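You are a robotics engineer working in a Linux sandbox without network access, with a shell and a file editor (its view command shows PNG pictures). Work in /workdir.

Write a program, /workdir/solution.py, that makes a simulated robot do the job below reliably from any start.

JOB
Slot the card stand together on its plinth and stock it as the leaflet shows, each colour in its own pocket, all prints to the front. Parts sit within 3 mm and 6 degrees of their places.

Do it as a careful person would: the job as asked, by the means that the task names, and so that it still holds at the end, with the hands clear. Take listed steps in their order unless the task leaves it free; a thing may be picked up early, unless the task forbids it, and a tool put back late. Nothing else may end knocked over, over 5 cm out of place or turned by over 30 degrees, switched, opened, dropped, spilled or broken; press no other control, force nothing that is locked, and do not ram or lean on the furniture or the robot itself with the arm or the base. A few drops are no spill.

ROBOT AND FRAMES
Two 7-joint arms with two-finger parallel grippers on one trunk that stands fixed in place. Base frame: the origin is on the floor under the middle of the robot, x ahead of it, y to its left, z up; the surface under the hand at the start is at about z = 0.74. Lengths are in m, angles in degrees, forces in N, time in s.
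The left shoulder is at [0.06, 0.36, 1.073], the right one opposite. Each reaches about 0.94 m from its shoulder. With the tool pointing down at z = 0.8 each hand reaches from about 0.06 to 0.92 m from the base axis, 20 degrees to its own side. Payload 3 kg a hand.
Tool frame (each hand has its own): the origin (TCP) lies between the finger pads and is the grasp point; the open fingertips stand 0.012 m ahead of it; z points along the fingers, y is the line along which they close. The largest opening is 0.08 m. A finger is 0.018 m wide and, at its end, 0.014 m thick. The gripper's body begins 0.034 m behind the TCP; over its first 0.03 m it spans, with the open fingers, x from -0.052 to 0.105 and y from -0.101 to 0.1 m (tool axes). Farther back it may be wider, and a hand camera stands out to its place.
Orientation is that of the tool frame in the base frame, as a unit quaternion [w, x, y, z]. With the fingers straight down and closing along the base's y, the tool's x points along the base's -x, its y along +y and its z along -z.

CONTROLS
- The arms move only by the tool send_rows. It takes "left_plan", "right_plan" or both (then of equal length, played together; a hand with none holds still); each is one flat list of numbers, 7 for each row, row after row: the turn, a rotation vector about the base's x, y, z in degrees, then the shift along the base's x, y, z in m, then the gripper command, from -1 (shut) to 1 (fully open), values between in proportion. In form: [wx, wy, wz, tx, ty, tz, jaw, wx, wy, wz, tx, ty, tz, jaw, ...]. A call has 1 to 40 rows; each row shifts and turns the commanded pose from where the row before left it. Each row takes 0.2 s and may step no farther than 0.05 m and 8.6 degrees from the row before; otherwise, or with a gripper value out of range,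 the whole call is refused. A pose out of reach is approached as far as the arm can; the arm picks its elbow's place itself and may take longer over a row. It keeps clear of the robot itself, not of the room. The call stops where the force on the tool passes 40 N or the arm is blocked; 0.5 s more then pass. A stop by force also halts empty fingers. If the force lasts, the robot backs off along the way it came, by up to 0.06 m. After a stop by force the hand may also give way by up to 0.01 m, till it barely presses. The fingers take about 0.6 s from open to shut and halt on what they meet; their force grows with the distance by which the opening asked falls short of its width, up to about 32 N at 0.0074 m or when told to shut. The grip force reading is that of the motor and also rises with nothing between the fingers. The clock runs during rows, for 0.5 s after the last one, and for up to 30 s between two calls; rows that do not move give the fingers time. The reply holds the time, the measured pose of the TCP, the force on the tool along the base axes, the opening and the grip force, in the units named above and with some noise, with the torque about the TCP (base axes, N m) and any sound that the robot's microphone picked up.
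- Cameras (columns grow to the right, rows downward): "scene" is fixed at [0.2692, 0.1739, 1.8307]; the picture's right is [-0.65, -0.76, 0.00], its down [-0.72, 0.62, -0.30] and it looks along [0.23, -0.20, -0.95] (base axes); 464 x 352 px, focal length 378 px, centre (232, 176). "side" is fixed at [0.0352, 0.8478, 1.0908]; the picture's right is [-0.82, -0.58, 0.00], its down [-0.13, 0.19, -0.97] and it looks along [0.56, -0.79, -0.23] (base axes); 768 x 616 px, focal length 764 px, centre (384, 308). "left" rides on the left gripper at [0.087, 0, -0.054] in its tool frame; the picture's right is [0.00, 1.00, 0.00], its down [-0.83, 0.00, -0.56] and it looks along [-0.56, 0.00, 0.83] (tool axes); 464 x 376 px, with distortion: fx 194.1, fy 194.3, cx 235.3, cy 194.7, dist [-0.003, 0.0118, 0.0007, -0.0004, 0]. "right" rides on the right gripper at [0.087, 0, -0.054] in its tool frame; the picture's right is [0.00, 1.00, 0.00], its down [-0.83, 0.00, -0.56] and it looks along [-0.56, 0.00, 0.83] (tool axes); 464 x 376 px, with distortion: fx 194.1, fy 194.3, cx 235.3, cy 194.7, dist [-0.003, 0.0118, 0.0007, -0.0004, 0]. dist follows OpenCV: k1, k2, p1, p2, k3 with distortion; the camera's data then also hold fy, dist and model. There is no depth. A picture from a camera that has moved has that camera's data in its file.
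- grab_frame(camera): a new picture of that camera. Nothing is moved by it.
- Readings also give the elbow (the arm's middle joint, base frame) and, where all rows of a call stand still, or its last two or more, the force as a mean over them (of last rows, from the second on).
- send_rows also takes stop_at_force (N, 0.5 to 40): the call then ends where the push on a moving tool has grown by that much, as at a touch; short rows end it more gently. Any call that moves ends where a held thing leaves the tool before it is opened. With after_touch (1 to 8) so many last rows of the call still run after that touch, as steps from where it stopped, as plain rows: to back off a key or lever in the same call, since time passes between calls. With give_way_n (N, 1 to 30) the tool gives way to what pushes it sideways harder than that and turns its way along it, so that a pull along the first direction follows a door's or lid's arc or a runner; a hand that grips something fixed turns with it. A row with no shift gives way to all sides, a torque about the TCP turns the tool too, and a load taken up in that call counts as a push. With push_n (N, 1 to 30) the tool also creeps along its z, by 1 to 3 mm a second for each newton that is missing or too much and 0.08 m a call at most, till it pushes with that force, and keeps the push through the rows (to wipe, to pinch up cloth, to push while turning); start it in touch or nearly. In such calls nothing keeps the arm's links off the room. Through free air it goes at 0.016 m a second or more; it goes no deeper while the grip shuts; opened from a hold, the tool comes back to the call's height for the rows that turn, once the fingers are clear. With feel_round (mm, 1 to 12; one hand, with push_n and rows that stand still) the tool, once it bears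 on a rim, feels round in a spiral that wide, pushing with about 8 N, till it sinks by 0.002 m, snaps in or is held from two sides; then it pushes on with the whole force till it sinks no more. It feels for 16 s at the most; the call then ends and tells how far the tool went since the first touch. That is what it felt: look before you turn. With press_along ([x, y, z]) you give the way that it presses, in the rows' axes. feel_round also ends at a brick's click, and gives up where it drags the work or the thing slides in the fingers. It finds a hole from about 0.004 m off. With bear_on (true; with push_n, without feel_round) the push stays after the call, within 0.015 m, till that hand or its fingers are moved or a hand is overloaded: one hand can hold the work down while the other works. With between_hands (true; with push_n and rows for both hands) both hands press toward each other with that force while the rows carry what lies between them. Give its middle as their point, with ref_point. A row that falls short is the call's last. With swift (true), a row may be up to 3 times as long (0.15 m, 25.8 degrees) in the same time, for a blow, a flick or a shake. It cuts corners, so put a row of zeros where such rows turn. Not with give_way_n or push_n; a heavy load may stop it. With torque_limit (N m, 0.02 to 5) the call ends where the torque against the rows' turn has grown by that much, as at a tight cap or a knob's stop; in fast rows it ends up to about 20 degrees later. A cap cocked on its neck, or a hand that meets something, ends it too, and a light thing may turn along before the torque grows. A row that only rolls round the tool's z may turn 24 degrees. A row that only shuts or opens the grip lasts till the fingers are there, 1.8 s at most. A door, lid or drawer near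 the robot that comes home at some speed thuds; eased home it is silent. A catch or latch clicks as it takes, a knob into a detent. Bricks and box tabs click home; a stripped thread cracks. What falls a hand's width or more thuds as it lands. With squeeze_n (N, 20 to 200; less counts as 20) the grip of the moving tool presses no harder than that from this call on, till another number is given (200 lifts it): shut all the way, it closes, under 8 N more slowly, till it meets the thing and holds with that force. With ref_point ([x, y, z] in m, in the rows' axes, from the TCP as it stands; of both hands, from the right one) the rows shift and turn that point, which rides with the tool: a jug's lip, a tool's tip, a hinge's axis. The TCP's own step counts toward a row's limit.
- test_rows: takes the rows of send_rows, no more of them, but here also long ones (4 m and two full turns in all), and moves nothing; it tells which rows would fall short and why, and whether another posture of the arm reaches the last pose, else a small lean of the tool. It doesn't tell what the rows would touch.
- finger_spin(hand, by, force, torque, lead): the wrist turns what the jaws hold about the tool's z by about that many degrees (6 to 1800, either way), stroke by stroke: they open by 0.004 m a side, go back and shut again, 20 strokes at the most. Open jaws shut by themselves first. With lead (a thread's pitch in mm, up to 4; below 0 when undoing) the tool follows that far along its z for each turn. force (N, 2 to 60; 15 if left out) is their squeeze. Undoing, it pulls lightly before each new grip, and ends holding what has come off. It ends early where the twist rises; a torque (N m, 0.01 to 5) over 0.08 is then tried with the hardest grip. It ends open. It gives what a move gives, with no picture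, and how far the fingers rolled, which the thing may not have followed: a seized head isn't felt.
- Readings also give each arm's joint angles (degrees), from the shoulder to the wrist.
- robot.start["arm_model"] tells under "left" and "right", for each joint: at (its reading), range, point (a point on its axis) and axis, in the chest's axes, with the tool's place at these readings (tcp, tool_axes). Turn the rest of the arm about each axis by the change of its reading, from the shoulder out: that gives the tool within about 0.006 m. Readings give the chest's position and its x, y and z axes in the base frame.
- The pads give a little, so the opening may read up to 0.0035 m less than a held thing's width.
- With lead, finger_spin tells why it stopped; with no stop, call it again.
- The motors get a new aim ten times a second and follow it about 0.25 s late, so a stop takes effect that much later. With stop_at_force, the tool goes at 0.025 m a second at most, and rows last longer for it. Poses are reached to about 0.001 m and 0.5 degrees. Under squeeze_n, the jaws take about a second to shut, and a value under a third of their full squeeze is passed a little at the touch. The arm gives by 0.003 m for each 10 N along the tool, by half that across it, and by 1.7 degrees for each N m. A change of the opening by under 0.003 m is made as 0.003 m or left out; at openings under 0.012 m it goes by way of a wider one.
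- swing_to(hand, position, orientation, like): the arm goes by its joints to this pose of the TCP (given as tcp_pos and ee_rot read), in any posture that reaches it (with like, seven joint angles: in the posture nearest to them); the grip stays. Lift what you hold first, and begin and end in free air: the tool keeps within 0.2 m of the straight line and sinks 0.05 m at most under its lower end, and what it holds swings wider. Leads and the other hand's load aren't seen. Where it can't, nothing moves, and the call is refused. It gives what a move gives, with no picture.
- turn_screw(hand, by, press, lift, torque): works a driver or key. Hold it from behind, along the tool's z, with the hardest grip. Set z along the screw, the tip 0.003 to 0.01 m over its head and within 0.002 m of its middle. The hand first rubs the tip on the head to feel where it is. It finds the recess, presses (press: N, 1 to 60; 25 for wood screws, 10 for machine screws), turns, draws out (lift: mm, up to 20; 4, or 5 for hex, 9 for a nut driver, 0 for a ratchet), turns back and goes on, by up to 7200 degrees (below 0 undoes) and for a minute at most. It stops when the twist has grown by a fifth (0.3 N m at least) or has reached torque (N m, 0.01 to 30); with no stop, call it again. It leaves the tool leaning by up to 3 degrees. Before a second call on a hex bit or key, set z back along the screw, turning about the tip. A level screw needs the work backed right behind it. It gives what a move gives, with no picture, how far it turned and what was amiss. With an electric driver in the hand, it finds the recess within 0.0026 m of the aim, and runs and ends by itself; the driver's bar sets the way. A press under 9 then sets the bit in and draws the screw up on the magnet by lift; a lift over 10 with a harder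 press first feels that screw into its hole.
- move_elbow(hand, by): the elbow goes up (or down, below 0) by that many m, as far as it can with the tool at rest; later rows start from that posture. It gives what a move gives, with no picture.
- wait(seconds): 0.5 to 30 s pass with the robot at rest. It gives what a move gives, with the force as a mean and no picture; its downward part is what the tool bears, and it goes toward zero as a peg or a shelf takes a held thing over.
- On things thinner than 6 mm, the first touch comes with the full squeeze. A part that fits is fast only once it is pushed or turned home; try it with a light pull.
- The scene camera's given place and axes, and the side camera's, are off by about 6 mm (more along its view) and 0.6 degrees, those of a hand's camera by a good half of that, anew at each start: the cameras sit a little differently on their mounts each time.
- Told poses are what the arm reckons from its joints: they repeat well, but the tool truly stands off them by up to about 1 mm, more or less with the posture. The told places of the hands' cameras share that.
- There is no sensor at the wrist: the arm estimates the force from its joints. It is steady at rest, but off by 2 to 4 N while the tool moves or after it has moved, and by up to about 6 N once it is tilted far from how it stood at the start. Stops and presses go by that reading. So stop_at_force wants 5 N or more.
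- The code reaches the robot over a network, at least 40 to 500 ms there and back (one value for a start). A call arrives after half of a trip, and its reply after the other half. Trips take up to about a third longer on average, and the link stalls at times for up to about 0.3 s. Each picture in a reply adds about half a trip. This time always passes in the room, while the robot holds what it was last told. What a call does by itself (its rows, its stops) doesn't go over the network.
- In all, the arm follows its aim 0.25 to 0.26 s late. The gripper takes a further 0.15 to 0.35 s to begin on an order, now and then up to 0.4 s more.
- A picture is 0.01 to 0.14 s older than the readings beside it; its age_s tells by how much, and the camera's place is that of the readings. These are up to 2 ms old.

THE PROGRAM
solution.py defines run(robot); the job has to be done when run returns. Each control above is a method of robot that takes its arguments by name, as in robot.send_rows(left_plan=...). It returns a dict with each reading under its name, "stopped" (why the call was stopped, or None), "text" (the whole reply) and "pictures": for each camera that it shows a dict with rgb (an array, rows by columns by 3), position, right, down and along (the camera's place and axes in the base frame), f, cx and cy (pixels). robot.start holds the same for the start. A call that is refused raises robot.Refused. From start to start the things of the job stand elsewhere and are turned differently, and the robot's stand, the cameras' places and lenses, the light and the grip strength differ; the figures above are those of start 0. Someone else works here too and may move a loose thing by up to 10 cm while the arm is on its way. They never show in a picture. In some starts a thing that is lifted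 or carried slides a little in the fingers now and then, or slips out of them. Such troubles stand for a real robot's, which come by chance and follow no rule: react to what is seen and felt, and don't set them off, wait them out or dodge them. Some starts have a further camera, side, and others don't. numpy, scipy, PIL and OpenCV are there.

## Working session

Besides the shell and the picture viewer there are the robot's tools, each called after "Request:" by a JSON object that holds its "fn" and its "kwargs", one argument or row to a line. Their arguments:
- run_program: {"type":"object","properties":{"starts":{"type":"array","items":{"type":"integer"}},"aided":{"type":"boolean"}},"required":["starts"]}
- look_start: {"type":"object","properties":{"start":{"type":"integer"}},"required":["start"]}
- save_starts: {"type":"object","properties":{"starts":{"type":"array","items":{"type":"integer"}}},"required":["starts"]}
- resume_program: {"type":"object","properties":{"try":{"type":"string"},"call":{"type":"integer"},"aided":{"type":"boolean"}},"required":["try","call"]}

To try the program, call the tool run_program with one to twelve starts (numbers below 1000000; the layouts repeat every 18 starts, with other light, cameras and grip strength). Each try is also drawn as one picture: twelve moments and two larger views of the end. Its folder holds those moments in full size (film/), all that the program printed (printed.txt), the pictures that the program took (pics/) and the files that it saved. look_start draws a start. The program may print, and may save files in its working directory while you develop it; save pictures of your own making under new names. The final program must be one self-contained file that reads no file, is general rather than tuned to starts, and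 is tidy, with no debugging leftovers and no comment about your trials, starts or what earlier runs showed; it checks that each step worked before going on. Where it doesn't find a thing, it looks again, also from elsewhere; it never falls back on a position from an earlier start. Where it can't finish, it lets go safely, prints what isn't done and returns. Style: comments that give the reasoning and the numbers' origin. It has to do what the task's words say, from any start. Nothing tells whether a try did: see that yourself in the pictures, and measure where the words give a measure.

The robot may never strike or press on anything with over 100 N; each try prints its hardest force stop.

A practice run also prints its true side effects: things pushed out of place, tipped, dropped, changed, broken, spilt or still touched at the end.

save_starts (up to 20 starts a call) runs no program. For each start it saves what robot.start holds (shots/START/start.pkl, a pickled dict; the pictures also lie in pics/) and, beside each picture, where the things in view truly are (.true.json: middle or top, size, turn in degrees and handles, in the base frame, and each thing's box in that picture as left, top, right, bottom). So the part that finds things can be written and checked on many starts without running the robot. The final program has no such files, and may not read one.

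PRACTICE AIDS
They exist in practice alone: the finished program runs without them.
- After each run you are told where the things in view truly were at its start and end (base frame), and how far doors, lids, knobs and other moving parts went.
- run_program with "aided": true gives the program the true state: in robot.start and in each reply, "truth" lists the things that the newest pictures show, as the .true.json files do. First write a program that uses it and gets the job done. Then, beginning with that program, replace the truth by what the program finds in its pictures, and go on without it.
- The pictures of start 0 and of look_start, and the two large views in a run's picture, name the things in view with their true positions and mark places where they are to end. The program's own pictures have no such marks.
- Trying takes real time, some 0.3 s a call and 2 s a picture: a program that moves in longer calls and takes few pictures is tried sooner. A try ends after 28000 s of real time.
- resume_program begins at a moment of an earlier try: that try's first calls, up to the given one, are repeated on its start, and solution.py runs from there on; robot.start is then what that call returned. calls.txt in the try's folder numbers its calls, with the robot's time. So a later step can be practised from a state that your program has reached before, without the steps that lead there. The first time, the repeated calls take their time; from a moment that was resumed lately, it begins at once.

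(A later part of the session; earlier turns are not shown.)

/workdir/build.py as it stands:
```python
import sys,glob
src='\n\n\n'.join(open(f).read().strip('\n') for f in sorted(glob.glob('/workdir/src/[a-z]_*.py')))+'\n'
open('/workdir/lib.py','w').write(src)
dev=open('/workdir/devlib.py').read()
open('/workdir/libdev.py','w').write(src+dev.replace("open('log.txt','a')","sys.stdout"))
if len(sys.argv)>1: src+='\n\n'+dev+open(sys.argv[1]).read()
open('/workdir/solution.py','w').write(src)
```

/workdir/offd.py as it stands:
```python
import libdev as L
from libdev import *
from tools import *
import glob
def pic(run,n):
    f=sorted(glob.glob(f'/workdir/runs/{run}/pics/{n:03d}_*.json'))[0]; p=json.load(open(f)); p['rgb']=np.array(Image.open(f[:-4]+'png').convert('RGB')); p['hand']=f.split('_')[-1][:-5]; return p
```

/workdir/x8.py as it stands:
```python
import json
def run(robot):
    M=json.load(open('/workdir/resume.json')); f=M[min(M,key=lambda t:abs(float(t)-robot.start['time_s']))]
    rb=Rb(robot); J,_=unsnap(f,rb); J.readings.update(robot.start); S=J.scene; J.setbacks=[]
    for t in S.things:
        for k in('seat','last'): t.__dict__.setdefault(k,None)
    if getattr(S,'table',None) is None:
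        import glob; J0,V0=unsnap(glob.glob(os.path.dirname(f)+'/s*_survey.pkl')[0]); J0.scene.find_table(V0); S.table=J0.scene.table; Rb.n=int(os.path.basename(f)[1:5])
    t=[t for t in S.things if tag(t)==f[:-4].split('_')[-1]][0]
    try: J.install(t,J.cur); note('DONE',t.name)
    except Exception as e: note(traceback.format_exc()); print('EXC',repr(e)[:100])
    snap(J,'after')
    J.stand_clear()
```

```bash
cd /workdir; cat src/f_arm.py src/g_cell.py; cat devlib.py | head -90
```

```text
# ---------------------------------------------------------------- moving one arm

class Trouble(Exception):
    """A step did not work out; the text says how."""


class NoWay(Trouble):
    """An arm cannot get somewhere; it has touched nothing in trying."""


class Arm(Link):
    """Keeps the commanded pose of one hand, since rows are steps from that pose."""

    parent = None

    def __init__(self, robot, name, readings):
        self.robot, self.name, self.readings = robot, name, readings
        chest = pose(readings["chest position"], np.array(readings["chest axes"]).T)
        self.model = Kinematics(robot.start["arm_model"][name], chest)
        self.aim = self.tool
        self.opening = round(self.gap)  # asked, in mm
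        self.grasp = None               # by which it took a part last
        self.lifted = np.zeros(3)       # where "down" was in the tool frame as it took that part
        self.mount = Mount()

    @property
    def tool(self):
        w, x, y, z = self.readings[self.name + "_ee_rot"]
        return pose(self.readings[self.name + "_tcp_pos"], Rotation.from_quat([x, y, z, w]).as_matrix())

    local = tool

    @property
    def joints(self):
        return np.array(self.readings[self.name + "_joint angles"]) * DEG

    @property
    def gap(self):
        return self.readings[self.name + "_finger_gap"] / MM

    @property
    def holds(self):
        """The pads give, so the opening reads up to 3.5 mm less than the part's width."""
        return -3.5 < self.gap - self.grasp.width < 2

    def rows(self, poses, **options):
        """One row for each pose. Returns whether a touch that was asked for ended them."""
        for first in range(0, len(poses), 40):
            plan, passed = [], [self.aim]
            for T in poses[first:first + 40]:
                # The robot rounds rows to four decimals; the aim follows the rounded steps.
                spin = Rotation.from_matrix(T[:3, :3] @ self.aim[:3, :3].T).as_rotvec(degrees=True).round(4)
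                step = (T[:3, 3] - self.aim[:3, 3]).round(4)
                self.aim = pose(self.aim[:3, 3] + step,
                                Rotation.from_rotvec(spin, degrees=True).as_matrix() @ self.aim[:3, :3])
                passed.append(self.aim)
                plan += [*spin, *step, min(self.opening / 40 - 1, 1)]
            reply = self.robot.send_rows(**{self.name + "_plan": [float(v) for v in plan]}, **options)
            self.readings.update(reply)
            why = reply["stopped"] or ""
            if "as much as was asked" in why:
                # After a touch the aim lies on the rows' line, after other stops at the tool.
                line = [between(A, B, s) for A, B in zip(passed, passed[1:]) for s in np.linspace(0, 1, 21)]
                self.aim = min(line, key=lambda T: np.hypot(*apart(T, self.tool))) if "line" in why else self.tool
                return True
            if why or any("out of reach" in key for key in reply):
                self.aim = self.tool
                raise self._trouble(why)
        return False

    def _trouble(self, why):
        return Trouble(why.split(";")[0]) if why else NoWay(f"the {self.name} hand cannot get there")

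    def line(self, *goals, step=30, **options):
        """Straight through the goals, at `step` mm and at most 8 degrees a row."""
        poses, here = [], self.aim
        for goal in goals:
            mm, degrees = apart(here, goal)
            count = int(max(mm / step, degrees / min(8, step))) + 1
            poses += [between(here, goal, (i + 1) / count) for i in range(count)]
            here = goal
        return self.rows(poses, **options)

    def jaws(self, opening, **options):
        self.opening = opening
        self.rows([self.aim], **options)

    def swing(self, goal, posture):
        """By the joints to a pose. Says whether the robot took that on."""
        x, y, z, w = Rotation.from_matrix(goal[:3, :3]).as_quat()
        try:
            reply = self.robot.swing_to(hand=self.name, position=goal[:3, 3].tolist(),
                                        orientation=[float(v) for v in (w, x, y, z)],
                                        like=(posture / DEG).tolist())
        except self.robot.Refused:
            return False
        self.readings.update(reply)
        self.aim = goal
        if reply["stopped"] or max(apart(goal, self.tool)) > 4:
            self.aim = self.tool
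            raise self._trouble(reply["stopped"])
        return True
# ---------------------------------------------------------------- moving and looking with both arms

TABLE_BOX = boxes_mm([[200, 2000, -2000, 2000, 0, TABLE / MM]])
CAMERA_BOX = boxes_mm([[-30, 30] * 3])
OWN_PALM = boxes_mm([[-44, 30, -101, 101, -60, -32]])  # what a hand's camera sees of its palm


def hand_boxes(gap):
    return np.r_[PALM, finger_boxes(gap)]


def back(T, mm):
    """The tool drawn back along its fingers."""
    return T @ shift(z=-mm)


def viewing(point, yaw, tilt, distance, aside=12):
    """The tool pose whose camera has the point `aside` degrees off its axis, clear of the fingers."""
    tool = turn("z", yaw) @ turn("y", tilt) @ DOWN
    sight = (tool @ CAMERA @ turn("x", aside))[:3, 2]
    return pose(point - sight * distance - put(tool, CAMERA[:3, 3])) @ tool


@functools.lru_cache(maxsize=None)
def viewings(distance):
    """Tool poses that look at the origin. From a tilt of 30 degrees on the camera looks away from
    its own hand, and so gets close to things that the other hand is busy with."""
    return np.array([viewing(np.zeros(3), yaw, tilt, distance + more, aside) for yaw in range(-180, 180, 20)
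                     for tilt, aside in ((-30, 10), (-15, 12), (0, 12), (15, 12), (30, 22), (45, 24), (57, 24))
                     for more in (0, 0.03, 0.06, 0.1, 0.14, 0.19)])


def in_picture(tools, points):
    """For each tool pose, which points its camera has in view past the open fingers."""
    local = np.einsum("nji,nmj->nmi", tools[:, :3, :3], points - tools[:, None, :3, 3])
    x, y, z = np.moveaxis(put(inv(CAMERA), local), -1, 0)
    own = Solids([(np.r_[OWN_PALM, finger_boxes(80)], np.eye(4))]).hide(local.reshape(-1, 3), CAMERA[:3, 3])
    return (abs(x) < 1.05 * z) & (abs(y) < 0.85 * z) & ~own.reshape(z.shape)  # the lens less a margin


class Cell:
    """The robot in its scene."""

    def __init__(self, robot):
        self.robot, self.readings, self.scene = robot, dict(robot.start), Scene()
        self.left, self.right = self.arms = [Arm(robot, name, self.readings) for name in HANDS]
        self.unseen = 0  # mm: how tall a thing can be that has not been found yet
        self.fixtures = [(CAMERA_BOX, pose(picture["position"]))
                         for name, picture in robot.start["pictures"].items() if name not in HANDS]
        self.parking = {arm: self._parking(arm) for arm in self.arms}
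        self.parked = {arm: arm.model.solve(self.parking[arm])[0][0] for arm in self.arms}

    def _parking(self, arm):
        """Swung out to its own side, as far as the fixed cameras leave room."""
        for swing in (65, 55, 45, 35):
            tool = pose([*arm.model.points[0, :2], 1.1]) @ turn("z", swing * arm.model.side) @ shift(400) @ DOWN
            if self.room_to_things(arm, arm.model.solve(tool)[0], Solids(self.fixtures))[0] > 30:
                break
        return tool

    def other(self, arm):
        return self.left if arm is self.right else self.right

    def load(self, arm):
        return next((thing for thing in self.scene.things if thing.parent is arm), None)

    def standing(self, *but):
        return [(thing.shape.boxes, thing.T) for thing in self.scene.known(*but) if thing.parent not in self.arms]

    def obstacles(self, *but):
        return Solids([(TABLE_BOX, shift(z=self.unseen))] + self.fixtures + self.standing(*but))

    def room_to_things(self, arm, postures, obstacles):
        """How far (mm) the arm, its hand and its load stay from the obstacles."""
        tools, load = arm.model.chain(postures)[0], self.load(arm)
        balls, radii = arm.model.balls(postures)
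        room = np.minimum(obstacles.clearance(hand_boxes(arm.gap if load else 80), tools),
                          (obstacles.to_points(balls).min(2) - radii).min(1))
        return (np.minimum(room, obstacles.clearance(load.shape.hull, tools @ load.local)) if load else room) / MM

    def room_between(self, arm, postures, other_posture, but=None):
        """How far (mm) the arm in each posture stays from the other arm in one posture, beyond
        the 40 mm that the robot itself insists on. Their loads count, but for one that is to change hands."""
        other, load = self.other(arm), self.load(arm)
        tools, other_tool = arm.model.chain(postures)[0], other.model.chain(other_posture)[0][0]
        balls, radii = arm.model.balls(postures)
        other_balls = other.model.balls(other_posture)[0][0]
        other_hand = Solids([(hand_boxes(80), other_tool)] + [
            (thing.shape.hull, other_tool @ thing.local) for thing in self.scene.known(but) if thing.parent is other])
        seen_from_tool = np.einsum("nji,nbj->nbi", tools[:, :3, :3], other_balls - tools[:, None, :3, 3])
        rooms = [(np.linalg.norm(balls[:, :, None] - other_balls, axis=3) - radii[:, None] - radii).min((1, 2)),
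                 (other_hand.to_points(balls).min(2) - radii).min(1),
                 (Solids([(hand_boxes(80), np.eye(4))]).to_points(seen_from_tool).min(2) - radii).min(1),
                 other_hand.clearance(hand_boxes(80), tools, 0.08)]
        if load:
            rooms.append(other_hand.clearance(load.shape.hull, tools @ load.local) + 0.03)
        return np.min(rooms, 0) / MM - 40

    def _route(self, arm, goal, posture):
        """Up, across by the joints, and down again, as low as is clear: two postures, or None."""
        lifts = np.array([0, 25, 55, 90, 130, 180, 240])
        obstacles, other_posture, ends = self.obstacles(), self.other(arm).joints, []
        for T, seed in ((arm.aim, arm.joints), (goal, posture)):
            postures, reach = arm.model.solve([raised(T, lift) for lift in lifts], seed)
            to_other = self.room_between(arm, postures, other_posture)
            free = (reach > 0) & (to_other > min(0, to_other[0]) - 6) | (lifts == 0)
            ends.append(postures[:np.argmin(np.r_[free, False])])
        for i, j in sorted(np.ndindex(len(ends[0]), len(ends[1])), key=lambda ij: sum(lifts[list(ij)])):
            shares = np.linspace(0, 1, int(abs(ends[0][i] - ends[1][j]).max() / (2 * DEG)) + 5)
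            path = ends[0][i] + (ends[1][j] - ends[0][i]) * shares[:, None]
            # The joints lag unevenly at speed, so the way needs more room than its ends.
            tcp = arm.model.chain(path)[0][:, :3, 3]
            away = np.linalg.norm(tcp[:, None] - tcp[[0, -1]], axis=2).min(1) / MM
            needed = np.minimum(8 + away / 4, 25)
            to_other = self.room_between(arm, path, other_posture)
            if ((self.room_to_things(arm, path, obstacles) > needed).all()
                    and (to_other > np.minimum(needed - 20, to_other[0] - 3 + away / 4)).all()):
                return raised(arm.aim, lifts[i]), path, raised(goal, lifts[j])
        return None

    def _swing(self, arm, path, goal):
        """swing_to keeps to the direct way only if that strays little, so long ways are halved."""
        tools = arm.model.chain(path)[0]
        tcp, half = tools[:, :3, 3], len(path) // 2
        stray = np.linalg.norm(tcp - np.linspace(tcp[0], tcp[-1], len(tcp)), axis=1).max()
        if len(path) > 8 and (stray > 0.12 or tcp[:, 2].min() < tcp[[0, -1], 2].min() - 0.03):
            self._swing(arm, path[:half + 1], tools[half])
            self._swing(arm, path[half:], goal)
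        elif not arm.swing(goal, path[-1]):
            # swing_to keeps farther from the other arm's base than rows do.
            arm.line(*tools[3:-1:3], goal, step=40)

    def go(self, arm, goal, posture=None):
        """Through free air to a pose, in a posture near the given one. Says whether there was a way."""
        postures, reach = arm.model.solve(goal, posture)
        route = reach[0] > 0 and self._route(arm, goal, postures[0])
        if not route:
            return False
        up, path, above = route
        try:
            if apart(arm.aim, up)[0] > 1:
                arm.line(up, step=40)
            self._swing(arm, path, above)
            if apart(above, goal)[0] > 1:
                arm.line(goal, step=40)
        except NoWay:
            return False
        return True

    def go_round(self, arm, goal, posture=None):
        return self.go(arm, goal, posture) or (self.go(arm, self.ready(arm)) and self.go(arm, goal, posture))

    def travel(self, arm, goal, onward=None):
        """Like go, but if need be the other arm makes way, and this one goes by open space.
        The posture is one from which the arm can go straight on to `onward`, and up again."""
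        other, onward = self.other(arm), goal if onward is None else onward
        posture = arm.model.solve(onward)[0][0]
        ahead = arm.model.solve([goal, onward, raised(onward, 130)], posture)[0]
        if self.room_between(arm, ahead, other.joints).min() > 15 and self.go(arm, goal, posture):
            return
        if not (self.is_parked(other) or self.go_round(other, self.parking[other])):
            for each in (arm, other):  # this arm may be what bars the other one's way
                self.go_round(each, self.parking[each])
        if not self.go_round(arm, goal, posture):
            raise NoWay(f"there is no free way for the {arm.name} hand")

    @staticmethod
    def ready(arm):
        return pose([0.45, 0.36 * arm.model.side, 1.1]) @ DOWN

    def is_parked(self, arm):
        return apart(arm.tool, self.parking[arm])[0] < 20

    def park(self, arm):
        if not self.is_parked(arm):
            self.travel(arm, self.parking[arm])

    def shoot(self, arm):
        """A picture from a hand's camera."""
        other, wider = self.other(arm), np.array([-2, 2]) * MM
        balls, radii = other.model.balls(other.joints)
        robot = Solids([(np.r_[OWN_PALM, finger_boxes(arm.gap) + wider], arm.tool),
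                        (hand_boxes(other.gap) + 1.5 * wider, other.tool)]
                       + [(np.tile([-0.8 * r, 0.8 * r], (1, 3, 1)), pose(p)) for p, r in zip(balls[0], radii)])
        return View(self.robot.grab_frame(camera=arm.name)["pictures"][arm.name], arm.mount, robot)

    def viewpoints(self, arm, points, distance, merit=None, beside=()):
        """Tool poses to see the points from, the best first. `merit` rates the directions from
        them to the camera, and `beside` lists postures that the other arm is going to take."""
        middle = points.mean(0)
        tools = pose(middle) @ viewings(distance)
        postures, reach = arm.model.solve(tools)
        obstacles, some = self.obstacles(), np.nonzero(reach > 8)[0]
        if len(some):
            some = some[self.room_to_things(arm, postures[some], obstacles) > 22]
        for posture in [*beside, self.parked[self.other(arm)]]:
            if len(some):
                some = some[self.room_between(arm, postures[some], posture) > 5]
        hiding = Solids(self.standing() + [(hand_boxes(30), self.other(arm).model.chain(posture)[0][0])
                                           for posture in beside[:1]])
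        scores = []
        for i, seen in zip(some, in_picture(tools[some], points)):
            sight = put(tools[i], CAMERA[:3, 3]) - middle
            seen &= ~hiding.hide(points, middle + sight)
            effort = abs(postures[i] - arm.joints).max() / np.pi + max(0, 25 - reach[i]) / 50
            scores.append(2 * seen.mean() - 5 * np.linalg.norm(sight) - 0.4 * effort
                          + (merit(sight / np.linalg.norm(sight)) if merit else 0))
        return tools[some[np.argsort(scores)[::-1]]]

    def look_at(self, arm, points, distance, merit=None, beside=()):
        """A picture of the points. With `beside`, the other arm is busy and stays where it is."""
        for rank, tool in enumerate(self.viewpoints(arm, points, distance, merit, beside)[:40]):
            try:
                if rank == 0 and not len(beside):
                    self.travel(arm, tool)
                elif not (self.go_round if rank % 8 == 7 else self.go)(arm, tool):
                    continue
            except NoWay:
                continue
            if arm.opening < 80 and not self.load(arm):
                arm.jaws(80)
            return self.shoot(arm)
        raise NoWay(f"the {arm.name} camera cannot get a view")

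    def look_round(self, arm, points, distance, count, merit=lambda d: 0, beside=()):
        """Several views, from directions as far apart as the arm allows."""
        views, sights = [], []

        def novelty(d):
            return merit(d) + 1.5 * min([np.linalg.norm(d - sight) for sight in sights] + [0.9])

        for _ in range(count):
            views.append(self.look_at(arm, points, distance, novelty, beside))
            sight = views[-1].eye - points.mean(0)
            sights.append(sight / np.linalg.norm(sight))
        return views


def outline(thing, T=None):
    """Points just off a thing's surface, to judge how much of it a camera would see."""
    points, normals = thing.shape.skin(45)
    return put(thing.T if T is None else T, points + np.sign(normals) * MM)


# dev only: appended to the program by build.py; logging, snapshots, resume
import sys; sys.path.insert(0,"/workdir")
import pickle, time, os, sys, traceback
np.set_printoptions(precision=2,suppress=True,linewidth=200)
LOG=open('log.txt','a')
def note(*a):
    print(f'[{Rb.n}]',*a,file=LOG,flush=True)
class Rb:
    n=0; truth=None
    def __init__(s,r): s.r=r; s.start=r.start; s.Refused=r.Refused; Rb.truth=r.start.get('truth')
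    def __getattr__(s,k):
        if k.startswith('__'): raise AttributeError(k)
        f=getattr(s.r,k)
        def g(**kw):
            Rb.n+=1
            try: rp=f(**kw)
            except s.Refused as e: note('  REFUSED',k,e); raise
            Rb.truth=rp.get('truth',Rb.truth)
            if k!='grab_frame':
                h=kw.get('hand') or ('left' if 'left_plan' in kw else 'right')
                o={a:b for a,b in kw.items() if not a.endswith('_plan') and a not in('hand','position','orientation','like')}
                extra=[f'{a}:{b}' for a,b in rp.items() if not a.startswith(('left_','right_','chest')) and 'joints allow' not in a and a not in('time_s','text','pictures','truth','stopped')]
                note('  ',k[:5],h[0],len(kw.get(h+'_plan',[]))//7,o or '','t',rp['time_s'],np.round(np.array(rp[h+'_tcp_pos'])*1e3,1),'F',rp[h+'_ft_force'],'gap',round(rp[h+'_finger_gap']*1e3,1),(rp['stopped'] or '')[:150],*extra)
            return rp
        return g
def ov(v,things,k=2,scene=None):
    im=cv2.resize(np.clip(v.rgb,0,255).astype(np.uint8),None,fx=k,fy=k,interpolation=cv2.INTER_CUBIC); S=solids_of(scene or things)
    for t in things:
        P=v.edge_samples(t,S).points
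        for u in v.project(put(t.T,P)):
            x,y=np.round((u+.5)*k-.5).astype(int); im[y,x:x+2]=(255,0,255)
    return im
def save_ov(tag,views,things,scene=None,k=2):
    cv2.imwrite(f'o{Rb.n:04d}_{tag}.jpg',np.hstack([ov(v,things,k,scene) for v in views])[...,::-1],[cv2.IMWRITE_JPEG_QUALITY,92])
def strip(job,f):
    r=job.robot; job.robot=None
    for a in job.arms: a.robot=None
    job.readings.pop('pictures',None)
    try: f()
    finally:
        job.robot=r
        for a in job.arms: a.robot=r
class Pk(pickle.Pickler):
    def persistent_id(s,o):
        if isinstance(o,Shape):
            return next((i for i,x in enumerate(SHAPES) if x is o),None)
        if isinstance(o,type) and globals().get(o.__name__) is o and o.__module__==__name__: return o.__name__
class Un(pickle.Unpickler):
    def persistent_load(s,i): return SHAPES[i] if isinstance(i,int) else globals()[i]
SHAPES=[PLINTH,CHEEK,SIGN,SHELF,PACK,RACK,TRAY,LEAFLET,*BOARDS]
def snap(job,tag,extra=None):
    def f():
        with open(f's{Rb.n:04d}_{tag}.pkl','wb') as o: Pk(o).dump((job,extra))
    strip(job,f)
def unsnap(path,robot=None):
    job,extra=Un(open(path,'rb')).load(); job.robot=robot
    for a in job.arms:
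        a.robot=robot
        if not hasattr(a,'grasp'): a.grasp=Grasp(np.eye(4),a.width,0)
    Rb.n=int(os.path.basename(path)[1:5])
    return job,extra
_fit=fit
def fit(views,shown,free,scene,reaches=(4,3,2,1.5,1.5)):
    b={l:l.local for l in free}; r=_fit(views,shown,free,scene,reaches)
    if sum(c for _,c in r.values())>0: note('    fit',len(views),' '.join(f'{t.name}:{s:.2f}/{int(c)}' for t,(s,c) in r.items()),'|',' '.join(f'{getattr(l,"name",type(l).__name__)}{np.round(to_twist(inv(b[l])@l.local)/np.r_[[MM]*3,[DEG]*3],2)}' for l in list(free)[:3]))
    return r
import copy as _copy
_View_init=View.__init__
def _vi(s,picture,mount,robot): _View_init(s,picture,mount,robot); s.picture=picture
View.__init__=_vi
def _vget(s): return {k:v for k,v in s.__dict__.items() if k not in('rgb','light')}
def _vset(s,d):
    m=Mount(); _View_init(s,d['picture'],m,d['robot']); s.__dict__.update(d)
View.__getstate__=_vget; View.__setstate__=_vset
def mm(T): return to_twist(T)/np.r_[[MM]*3,[DEG]*3]
def wrap(cls,name,before=None,after=None):
    f=getattr(cls,name)
    def g(s,*a,**k):
        if before: before(s,*a,**k)
        try: r=f(s,*a,**k)
        except Trouble as e:
            if not getattr(e,'seen',0): e.seen=1; note('TROUBLE in',name,':',e)
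            raise
        if after: after(s,r,*a,**k)
        return r
    setattr(cls,name,g)
def tag(t): return t.name.replace(' ','')
def _meas(s,V,t,arms):
    P=s.scene.plinth; L=inv(P.T)@t.T; g=min((x@turn('z',y) for x in seats() for y in (0,180)),key=lambda x:np.linalg.norm((x[:2,3]-L[:2,3]))*3+abs(x[2,3]-L[2,3])*.02+apart(x,L)[1]*.01)
    if getattr(s,'cur',None) is not None: g=min((s.cur@turn('z',y) for y in (0,180)),key=lambda x:apart(x,L)[1])
```

```bash
cd /workdir; python build.py x8.py; ls -la solution.py
```

```text
-rw-r--r-- 1 agent agent 142155 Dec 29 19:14 solution.py
```

Request:
{"fn": "resume_program", "kwargs": {
  "try": "038_start85",
  "call": 164
}}

```text
start 85: the program ran to its end; ended at 384 s after 50 calls; force stops 0; side effects: none; picture: runs/039_start85/film.png
truly, at the start (base frame, m): card stand plinth middle [0.516, 0.065, 0.748], turned -90.0 degrees; price sign middle [0.387, 0.319, 0.77], turned -77.0 degrees; low cross board middle [0.431, 0.329, 0.777], turned -77.0 degrees; cross board middle [0.475, 0.339, 0.792], turned -77.0 degrees; cross board middle [0.519, 0.349, 0.792], turned -77.0 degrees; tall cross board middle [0.563, 0.359, 0.797], turned -77.0 degrees; stepped cheek middle [0.607, 0.369, 0.802], turned -77.0 degrees; stepped cheek middle [0.65, 0.378, 0.802], turned -77.0 degrees; pocket shelf middle [0.304, -0.164, 0.774], turned -97.0 degrees; pocket shelf middle [0.404, -0.21, 0.778], turned -90.0 degrees; pocket shelf middle [0.463, -0.21, 0.778], turned -90.0 degrees; note card pack middle [0.598, -0.399, 0.752], turned -133.0 degrees; note card pack middle [0.701, -0.143, 0.768], turned -89.0 degrees; note card pack middle [0.522, -0.266, 0.798], turned -90.0 degrees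; note card pack middle [0.733, -0.25, 0.79], turned 60.0 degrees; note card pack middle [0.578, -0.154, 0.798], turned -90.0 degrees
truly, at the end (base frame, m): card stand plinth middle [0.516, 0.065, 0.748], turned -90.0 degrees; price sign middle [0.387, 0.319, 0.77], turned -77.0 degrees; low cross board middle [0.431, 0.329, 0.777], turned -77.0 degrees; cross board middle [0.475, 0.339, 0.792], turned -77.0 degrees; cross board middle [0.519, 0.349, 0.792], turned -77.0 degrees; tall cross board middle [0.563, 0.359, 0.797], turned -77.0 degrees; stepped cheek middle [0.527, -0.005, 0.799], turned 0.0 degrees; stepped cheek middle [0.526, 0.135, 0.799], turned 0.0 degrees; pocket shelf middle [0.304, -0.164, 0.774], turned -97.0 degrees; pocket shelf middle [0.404, -0.21, 0.778], turned -90.0 degrees; pocket shelf middle [0.463, -0.21, 0.778], turned -90.0 degrees; note card pack middle [0.598, -0.399, 0.752], turned -133.0 degrees; note card pack middle [0.701, -0.143, 0.768], turned -89.0 degrees; note card pack middle [0.522, -0.266, 0.798], turned -90.0 degrees; note card pack middle [0.733, -0.25, 0.79], turned 60.0 degrees; note card pack middle [0.578, -0.154, 0.798], turned -90.0 degrees
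```

```bash
cd /workdir; cut -c1-220 runs/039_start85/log.txt | head -120
```

```text
[167] ADVANCE cheek 2
[167]   inspect cheek 2 left
[168]    swing l 0  t 312.0 [643.2 199.3 903. ] F [-0.9, 1.6, 0.4] gap 80.1 
[169]    send_ l 1  t 313.0 [643.3 199.9 877.8] F [1.6, 0.9, -0.7] gap 80.1 
[171]    send_ l 1  t 314.7 [643.2 200.5 902.8] F [0.2, 0.6, 1.3] gap 80.1 
[172]    swing l 0  t 316.9 [676.3 297.6 867.9] F [0.2, -1.3, -1.0] gap 80.1 
[173]     fit 2 cheek 2:0.25/266 | cheek 2[ 0.    1.86  0.7   0.81  0.   -0.  ]
[173]   SEARCH cheek 2
[174]    send_ l 1  t 318.9 [676.  297.4 892.5] F [0.9, -1.0, -0.4] gap 80.1 
[175]    swing l 0  t 320.6 [607.2 364.5 937.6] F [3.2, -2.1, -1.1] gap 80.1 
[177]    swing l 0  t 323.5 [644.9 242.8 988. ] F [0.6, -0.5, 0.0] gap 80.1 
[179]    swing l 0  t 326.5 [748.1 364.3 937.8] F [-0.5, -2.4, 0.3] gap 80.1 
[180]     fit 3 cheek 2:0.98/282 | cheek 2[ 0.61 -0.36 -2.58 -0.93 -1.36 -0.07]
[180]    FIND cheek 2 True (array([649.42, 380.  , 803.22]), array([-0., -0.,  1.]))
[180]     fit 3 cheek 2:0.98/282 | cheek 2[ 0. -0. -0. -0. -0.  0.]
[180]     fit 3 cheek 2:0.98/282 | cheek 2[ 0.02 -0.01  0.   -0.    0.   -0.05]
[180]     fit 3 cheek 2:0.98/282 | cheek 2[ 0.02 -0.01  0.   -0.    0.   -0.05]
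[181]    swing l 0  t 330.6 [711.4 371.7 909.1] F [-1.2, 1.3, 0.0] gap 80.1 
[183]    send_ l 1  t 332.2 [711.2 371.8 933. ] F [-1.3, 0.1, -1.2] gap 80.1 
[184]    swing l 0  t 335.4 [594.4 392.4 933.8] F [3.5, -0.9, -1.0] gap 80.1 
[185]    send_ l 1  t 336.3 [595.5 392.1 909.2] F [3.0, -0.3, 1.2] gap 80.1 
[186]     fit 2 cheek 2:0.96/218 | cheek 2[-0.15 -0.22  0.    0.   -0.   -0.02]
[186]     fit 2 cheek 2:0.97/217 | cheek 2[ 0.    0.02  0.01  0.02 -0.    0.  ]
[186]     fit 2 cheek 2:0.97/218 | cheek 2[-0.    0.01  0.    0.   -0.    0.01]
[186]     fit 2 cheek 2:0.97/218 | cheek 2[-0.    0.01  0.    0.   -0.    0.01]
[186]     fit 2 shelf 2:1.00/7 | shelf 2[ 0.07  0.01  0.24  0.36  0.23 -0.07]
[186]     fit 2 shelf 3:0.89/28 | shelf 3[-0.24 -0.47  0.37  1.09 -0.08  1.17]
[186]     fit 2 red pack:0.93/14 | red pack[-0.62  0.23  1.21 -0.05 -0.57 -1.01]
[186]     fit 2 yellow pack:1.00/35 | yellow pack[-0.08 -1.63 -0.41 -1.18  0.19 -1.4 ]
[186]   pick cheek 2 left cost 0.6 w 5 open 23 at [ 0.  36.  85.3] dir [ 0.  0. -1.] lean [ 0. -0. -1.]
[187]    swing l 0  t 340.4 [657.2 345.5 889. ] F [0.0, 0.4, 1.4] gap 80.1 
[188]     fit 1 cheek 2:1.00/110 | cheek 2[-0.02  0.37 -0.   -0.   -0.    0.07]
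[188]     fit 3 cheek 2:0.98/328 | cheek 2[-0.02  0.05  0.    0.   -0.    0.06]
[189]    send_ l 1  t 343.0 [657.2 345.2 889.2] F [-0.1, 0.2, 1.4] gap 23.3 
[190]    send_ l 1  t 343.9 [657.5 345.1 874.3] F [-0.1, 0.8, 0.4] gap 23.3 
[191]    send_ l 8 {'stop_at_force': 9} t 346.2 [657.2 345.1 833.7] F [1.5, 0.4, 1.6] gap 23.3 
[192]    send_ l 1 {'squeeze_n': 200} t 347.4 [657.2 345.1 833.9] F [1.7, 0.5, 1.8] gap 5.1 
[193]    send_ l 5  t 349.1 [657.  344.9 874. ] F [0.0, 0.7, -0.4] gap 5.1 
[193]   heights (np.int64(17), np.int64(11))
[194]    send_ l 3  t 350.5 [657.4 344.7 963.6] F [1.6, 0.9, -0.7] gap 5.1 
[195]    swing l 0  t 353.8 [561.7 135.7 955.7] F [-0.2, 2.7, 0.7] gap 5.1 
[196]    send_ l 1  t 354.6 [562.3 136.9 931. ] F [2.3, 0.2, 2.7] gap 5.1 
[197]     fit 1 plinth:0.99/168 cheek 1:0.91/132 | plinth[ 0.01  0.19 -0.27 -0.07 -0.07  0.05]
[198]    send_ l 3  t 356.3 [562.4 136.2 863.8] F [1.0, 0.5, 0.2] gap 5.1 
[199]    swing r 0  t 359.3 [ 538.  -478.2 1010.2] F [-2.2, -1.0, -0.3] gap 80.1 
[200]    swing r 0  t 361.2 [567.4 -66.8 892.8] F [-1.0, 1.0, -2.0] gap 80.1 
[203]     fit 2 plinth:0.94/305 cheek 2:0.98/131 cheek 1:0.96/246 | plinth[ 0.35  0.47 -0.05 -0.03 -0.    0.07] cheek 2[ 0.11  1.7  -0.    0.45 -0.09  0.03] Link[-1.13  1.64  0.89 -0.07  0.04  0.08]
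[203]    REL cheek 2 [-1.15  1.08 32.4   0.53  0.06 -0.07] eye [128.39  51.65 238.88]
[204]    send_ l 1  t 363.2 [560.2 136.6 857.4] F [-0.5, 0.5, 1.6] gap 5.1 
[205]    send_ l 3 {'stop_at_force': 9} t 364.5 [560.3 136.2 849.8] F [-2.0, 0.7, 0.0] gap 5.1 
[207]     fit 2 plinth:0.94/295 cheek 2:0.98/112 cheek 1:0.98/209 | plinth[-0.16 -0.32 -0.16 -0.02  0.01  0.03] cheek 2[-0.54 -0.04 -0.    0.11  0.01 -0.03] Link[-1.09  1.73  0.68 -0.    0.11  0.04]
[207]    REL cheek 2 [-0.63 -0.87 19.13  0.2   0.07 -0.13] eye [128.29  51.77 238.91]
[208]    send_ l 2  t 366.4 [561.5 135.1 848.7] F [-0.7, 2.2, -0.1] gap 5.1 
[209]    send_ l 13 {'stop_at_force': 9} t 369.7 [561.7 135.2 831.3] F [0.6, 1.3, 2.1] gap 5.1 stopped in row 13 (left hand): the force on the tool changed by as much as was asked; the commanded pose now lies on the row'
[210]    send_ l 1  t 371.0 [561.7 135.2 831.3] F [0.9, 1.1, 1.3] gap 15.0 
[211]    send_ l 4  t 372.4 [562.1 135.8 885.7] F [0.7, -0.2, 1.6] gap 15.0 
[213]     fit 2 plinth:0.93/334 cheek 2:0.99/155 cheek 1:0.97/268 | plinth[ 0.18  0.02  0.02 -0.01 -0.01 -0.08] cheek 2[ 0.05  0.07 -0.    0.17  0.05  0.09] Link[-0.9   1.91  0.34 -0.03  0.1   0.08]
[213]    REL cheek 2 [ 0.05  0.07 -0.    0.17  0.05  0.09] eye [127.72  51.63 238.63]
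[213] DONE cheek 2
[214]    swing l 0  t 375.5 [ 517.9  531.7 1010.8] F [1.0, -0.2, 0.5] gap 15.0 
[215]    swing l 0  t 378.3 [ 229.9  722.6 1100.4] F [-0.1, 0.6, 1.7] gap 15.0 
[216]    swing r 0  t 381.1 [ 534.4 -486.2 1012.7] F [-0.8, 0.8, -1.7] gap 80.1 
[217]    swing r 0  t 383.8 [ 229.7 -722.3 1100. ] F [-1.1, -1.6, -1.2] gap 80.1 
```

View /workdir/runs/039_start85/film.png

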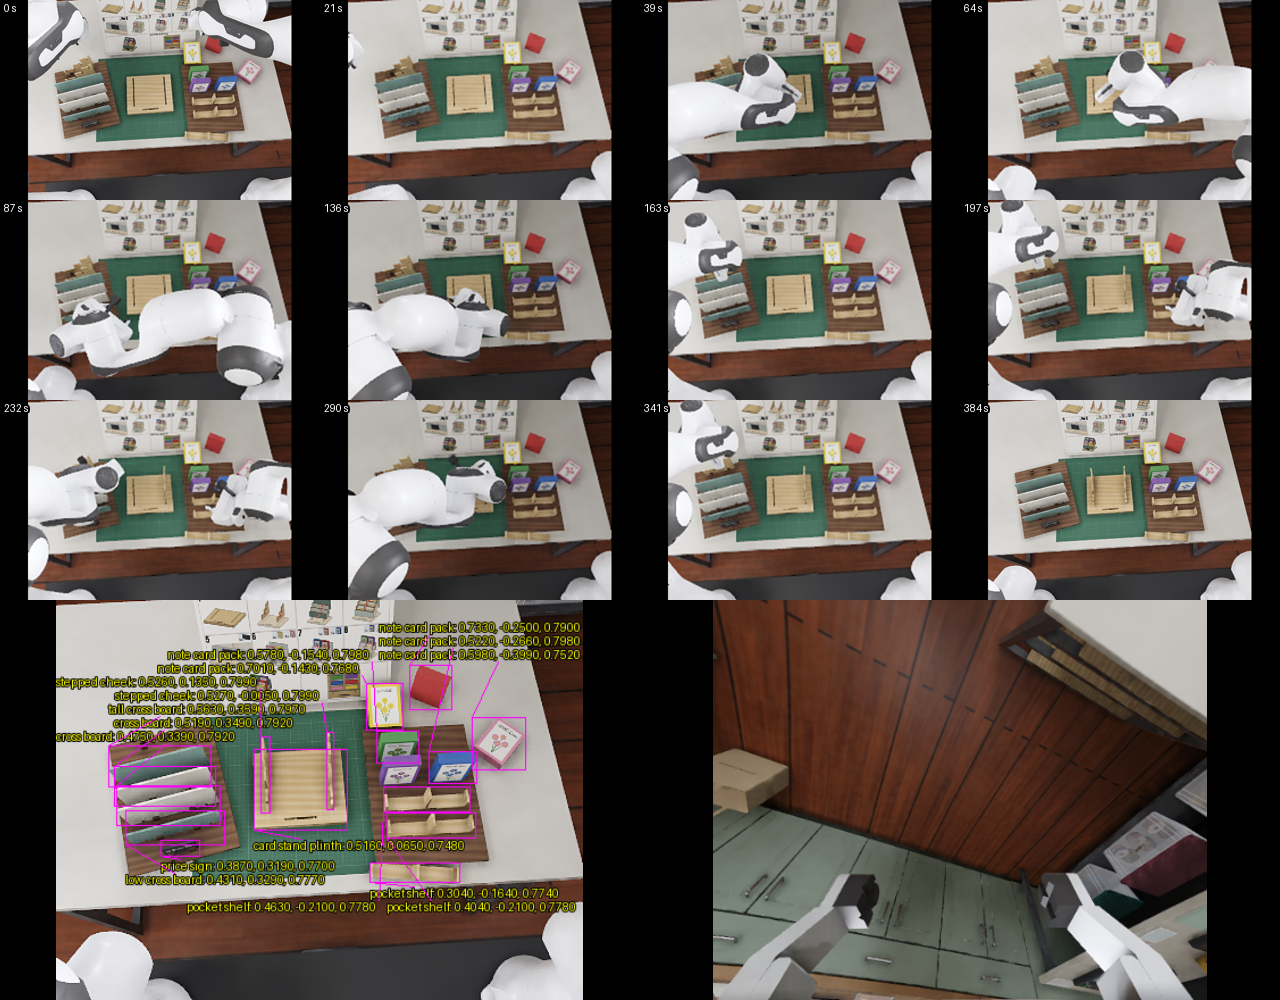

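```bash
cd /workdir; sed -n 90,200p devlib.py; cat x4.py; cat rs.py; cat x7.py | head -50
```

```text
    if getattr(s,'cur',None) is not None: g=min((s.cur@turn('z',y) for y in (0,180)),key=lambda x:apart(x,L)[1])
    note('   REL',t.name,mm(inv(s.cur if getattr(s,'cur',None) is not None else g)@L@inv(g)@(s.cur if getattr(s,'cur',None) is not None else g)),'eye',put(inv(P.T),V[-1].eye)*1e3)
    snap(s,'m_'+tag(t),V)
def _adv(s,t,seat): s.cur=seat; note('ADVANCE',t.name); snap(s,'adv_'+tag(t))
wrap(Hands,'measure',after=_meas)
wrap(Job,'advance',before=_adv)
wrap(Watch,'inspect',before=lambda s,t,a:note('  inspect',t.name,a.name),after=lambda s,V,t,a:snap(s,'i_'+tag(t),V))
wrap(Watch,'search',before=lambda s,t:note('  SEARCH',t.name))
wrap(Hands,'pick',before=lambda s,t,m,V:note('  pick',t.name,m.arm.name,'cost %.1f w %d open %d'%(m.cost,m.grasp.width,m.opening),'at',m.grasp.T[:3,3]*1e3,'dir',m.grasp.T[:3,2],'lean',(t.T@m.grasp.T)[:3,2]))
wrap(Hands,'set_down',before=lambda s,t,m:note('  SETDOWN',t.name,m.goal[:3,3],m.goal[2,:3]))
wrap(Hands,'insert'); wrap(Hands,'heights',after=lambda s,r,*a:note('  heights',r))
wrap(Scene,'_writing',after=lambda s,r,p,V,z:note('    writing',p.name,z,round(r,2)))
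wrap(Hands,'recover',before=lambda s:(note('RECOVER'),snap(s,'rec')))
wrap(Planner,'next_move'); wrap(Planner,'aside',after=lambda s,r,t,*w:note('  aside',t.name,bool(r))); 
_bg=Watch.best_guess
def bg(s,t,V,*a):
    global note
    b=t.local; n=note; note=lambda *a:None
    try: _bg(s,t,V,*a)
    finally: note=n
    d=mm(inv(b)@t.local)
    if abs(d).max()>2.5: note('  RIVAL',t.name,d)
Watch.best_guess=bg
_fl=Scene.find_loose
def fl(s,t,V,*a,**k):
    r=_fl(s,t,V,*a,**k); note('   FIND',t.name,r,(put(t.T,t.shape.middle)*1e3,t.T[2,:3]) if r else ''); return r
Scene.find_loose=fl
wrap(Watch,'survey',after=lambda s,V,y:snap(s,'survey',V))
wrap(Watch,'look_about',after=lambda s,V,*a:snap(s,'about',V))
wrap(Watch,'read_label',after=lambda s,V,p,*a:note('  LABEL',p.name,p.read,len(V),p.T[2,2].round(1)))
wrap(Hands,'tap_in',before=lambda s,t,taps,d:note('  TAPS',t.name,round(d,1)))
wrap(Hands,'post_watcher',after=lambda s,r,*a:len(r)==2 or note('  NOWATCHER'))
wrap(Job,'check_stand',after=lambda s,r:(note('MISPLACED',[t.name for t,_ in s.unseated()]),snap(s,'end')))
wrap(Hands,'centre',before=lambda s,t,m,o:note('  CENTRE',t.name,o*1e3)); wrap(Hands,'feel_foot',before=lambda s,t,g:setattr(s,'b4',t.local),after=lambda s,r,t,g:note('  FOOT',mm(inv(s.b4)@t.local))); wrap(Scene,'_darkness',after=lambda s,r,*a:note('    darkness',round(r,2)))
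wrap(Job,'hand_over',before=lambda s,t,m,g:note('  HANDOVER',t.name,m.goal[:3,3],m.goal[2,:3])); wrap(Scene,'_contrast',after=lambda s,r,*a:note('    contrast',round(r,2))); wrap(Job,'install'); wrap(Watch,'search_base',before=lambda s,b:note('  SEARCH base',b.name))
wrap(Hands,'drag',before=lambda s,t,m:note('  DRAG',t.name,m.arm.name,(m.goal-t.T)[:3,3]*1e3))
_run=run
def run(robot):
    t0=time.time()
    try: _run(Rb(robot))
    except Exception as e: note(traceback.format_exc()); print('EXC',repr(e)[:100])
    note('END',time.time()-t0)
from offd import *
import sys,json
M=json.load(open('resume.json')) if os.path.exists('resume.json') else {}
for a in sys.argv[1:]:
    f=glob.glob(f'/workdir/runs/{a}*.pkl')[0]; J,_=unsnap(f); t=J.readings['time_s']; M[str(t)]=f
    print(f[14:],t,[l.strip() for l in open(os.path.dirname(f)+'/calls.txt') if f' {t} s' in l])
json.dump(M,open('resume.json','w'))
import glob
def pinch(J,t,arm,G,width,play,tilt,name):
    S=J.scene; T=t.T@G
    J.travel(arm,back(T,40),T); arm.jaws(min(width+play,80))
    hit=arm.line(back(T,-3),step=3,stop_at_force=6); note('hit',hit,mm(inv(T)@arm.tool))
    if hit: arm.line(back(arm.aim,0.5))
    v0=J.shoot(arm); i0=ov(v0,[t],2,S.known())
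    arm.width=width; arm.jaws(0,squeeze_n=200); note('GAP',name,arm.gap,'want',width)
    t.attach(arm); arm.line(raised(arm.aim,40),step=10); arm.line(raised(arm.aim,80),step=20); note('GAP',arm.gap)
    ims=[i0]
    for k in range(3):
        v=J.shoot(arm); b=t.local; fit([v],[t],{t:spread(3,4)},S.known(),(8,6,4,3,2)); note('INHAND',mm(inv(b)@t.local),arm.gap)
        if k!=1: ims.append(ov(v,[t],2,S.known()))
        if k==0: arm.line(arm.aim@tilt,step=20)
        if k==1: J.robot.wait(seconds=20)
    cv2.imwrite(f'p_{name}.jpg',np.hstack([i[250:,130:800] for i in ims])[...,::-1])
    arm.line(raised(T,100),step=30); arm.line(raised(T,10),step=20); arm.line(raised(T,1),step=3,stop_at_force=6); arm.jaws(min(width+play,80)); t.attach(None); arm.line(back(arm.aim,60))
def best(J,t,arm,Gs):
    Gs=[g for g in Gs if (t.T@g)[2,2]<-.6 and J.obstacles(t).clearance(PALM,t.T@g)[0]>.002]
    if not Gs: raise Trouble('no room')
    r=arm.model.solve([t.T@g for g in Gs])[1]
    room=J.obstacles(t).clearance(PALM,[t.T@g for g in Gs]); note('room',room*1e3,r); return Gs[np.argmax(np.minimum(r,40)+1000*np.minimum(room,.008)*10)]
def run(robot):
    rb=Rb(robot); J,_=unsnap('/workdir/runs/024_start6/s0171_flat.pkl',rb); J.readings.update(robot.start); S=J.scene; arm=J.left
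    for a in J.arms: a.aim=a.tool
    for t,n in ((S.boards[0],145),(S.cheeks[1],157),(S.boards[1],165)):
        J2,V=unsnap(f'/workdir/runs/024_start6/s{n:04d}_about.pkl'); t2=[x for x in J2.scene.things if x.name==t.name][0]; place=put(t.last,t.shape.middle)
        J2.scene.find_loose(t2,V,place[:2,None]+[-.16,.16],(0.02,0.06,0.1,0.15)); t.local=t2.T
    Rb.n=171
    def tryit(t,Gs,w,play,name):
        try: J.inspect(t,arm); pinch(J,t,arm,best(J,t,arm,Gs),w,play,turn('y',35),name)
        except Trouble as e: note('FAIL',name,e); J.recover()
    phi=30; p=2.4
    n=np.array([np.cos(phi*DEG),0,np.sin(phi*DEG)]); tt=np.array([-n[2],0,n[0]]); K=np.array([72.9,0,0]); z1=(25.1*n[2]+p)/n[0]
    a,b=K@n,np.array([98,0,z1])@n; c=(a+b)/2*n+(K@tt+p-9)*tt
    d=20
    tryit(S.boards[1],[turn('z',m)@shift(98-d/2+6.36,0,88-d/2+6.36)@turn('y',45)@turn('x',s)@shift(z=10.5)@turn('z',90+f)@DOWN for m in (0,180) for s in (90,-90) for f in (0,180)],d*1.414,14,'corner')
    tryit(S.boards[0],[turn('z',m)@shift(*c)@turn('y',-phi)@turn('x',s)@shift(z=10.5)@turn('z',90+f)@DOWN for m in (0,180) for s in (90,-90) for f in (0,180)],b-a,30,'notch')
    tryit(S.boards[0],[shift(x,0,29)@turn('x',s)@shift(z=10.5)@turn('z',f)@DOWN for x in (86,-86) for s in (90,-90) for f in (0,180)],58,14,'low')
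    tryit(S.cheeks[1],[shift(0,44.45,80)@turn('y',s*90)@shift(z=12.9)@turn('y',-s*30)@turn('z',f)@DOWN for s in (1,-1) for f in (0,180)],47.1,14,'cheek')
```

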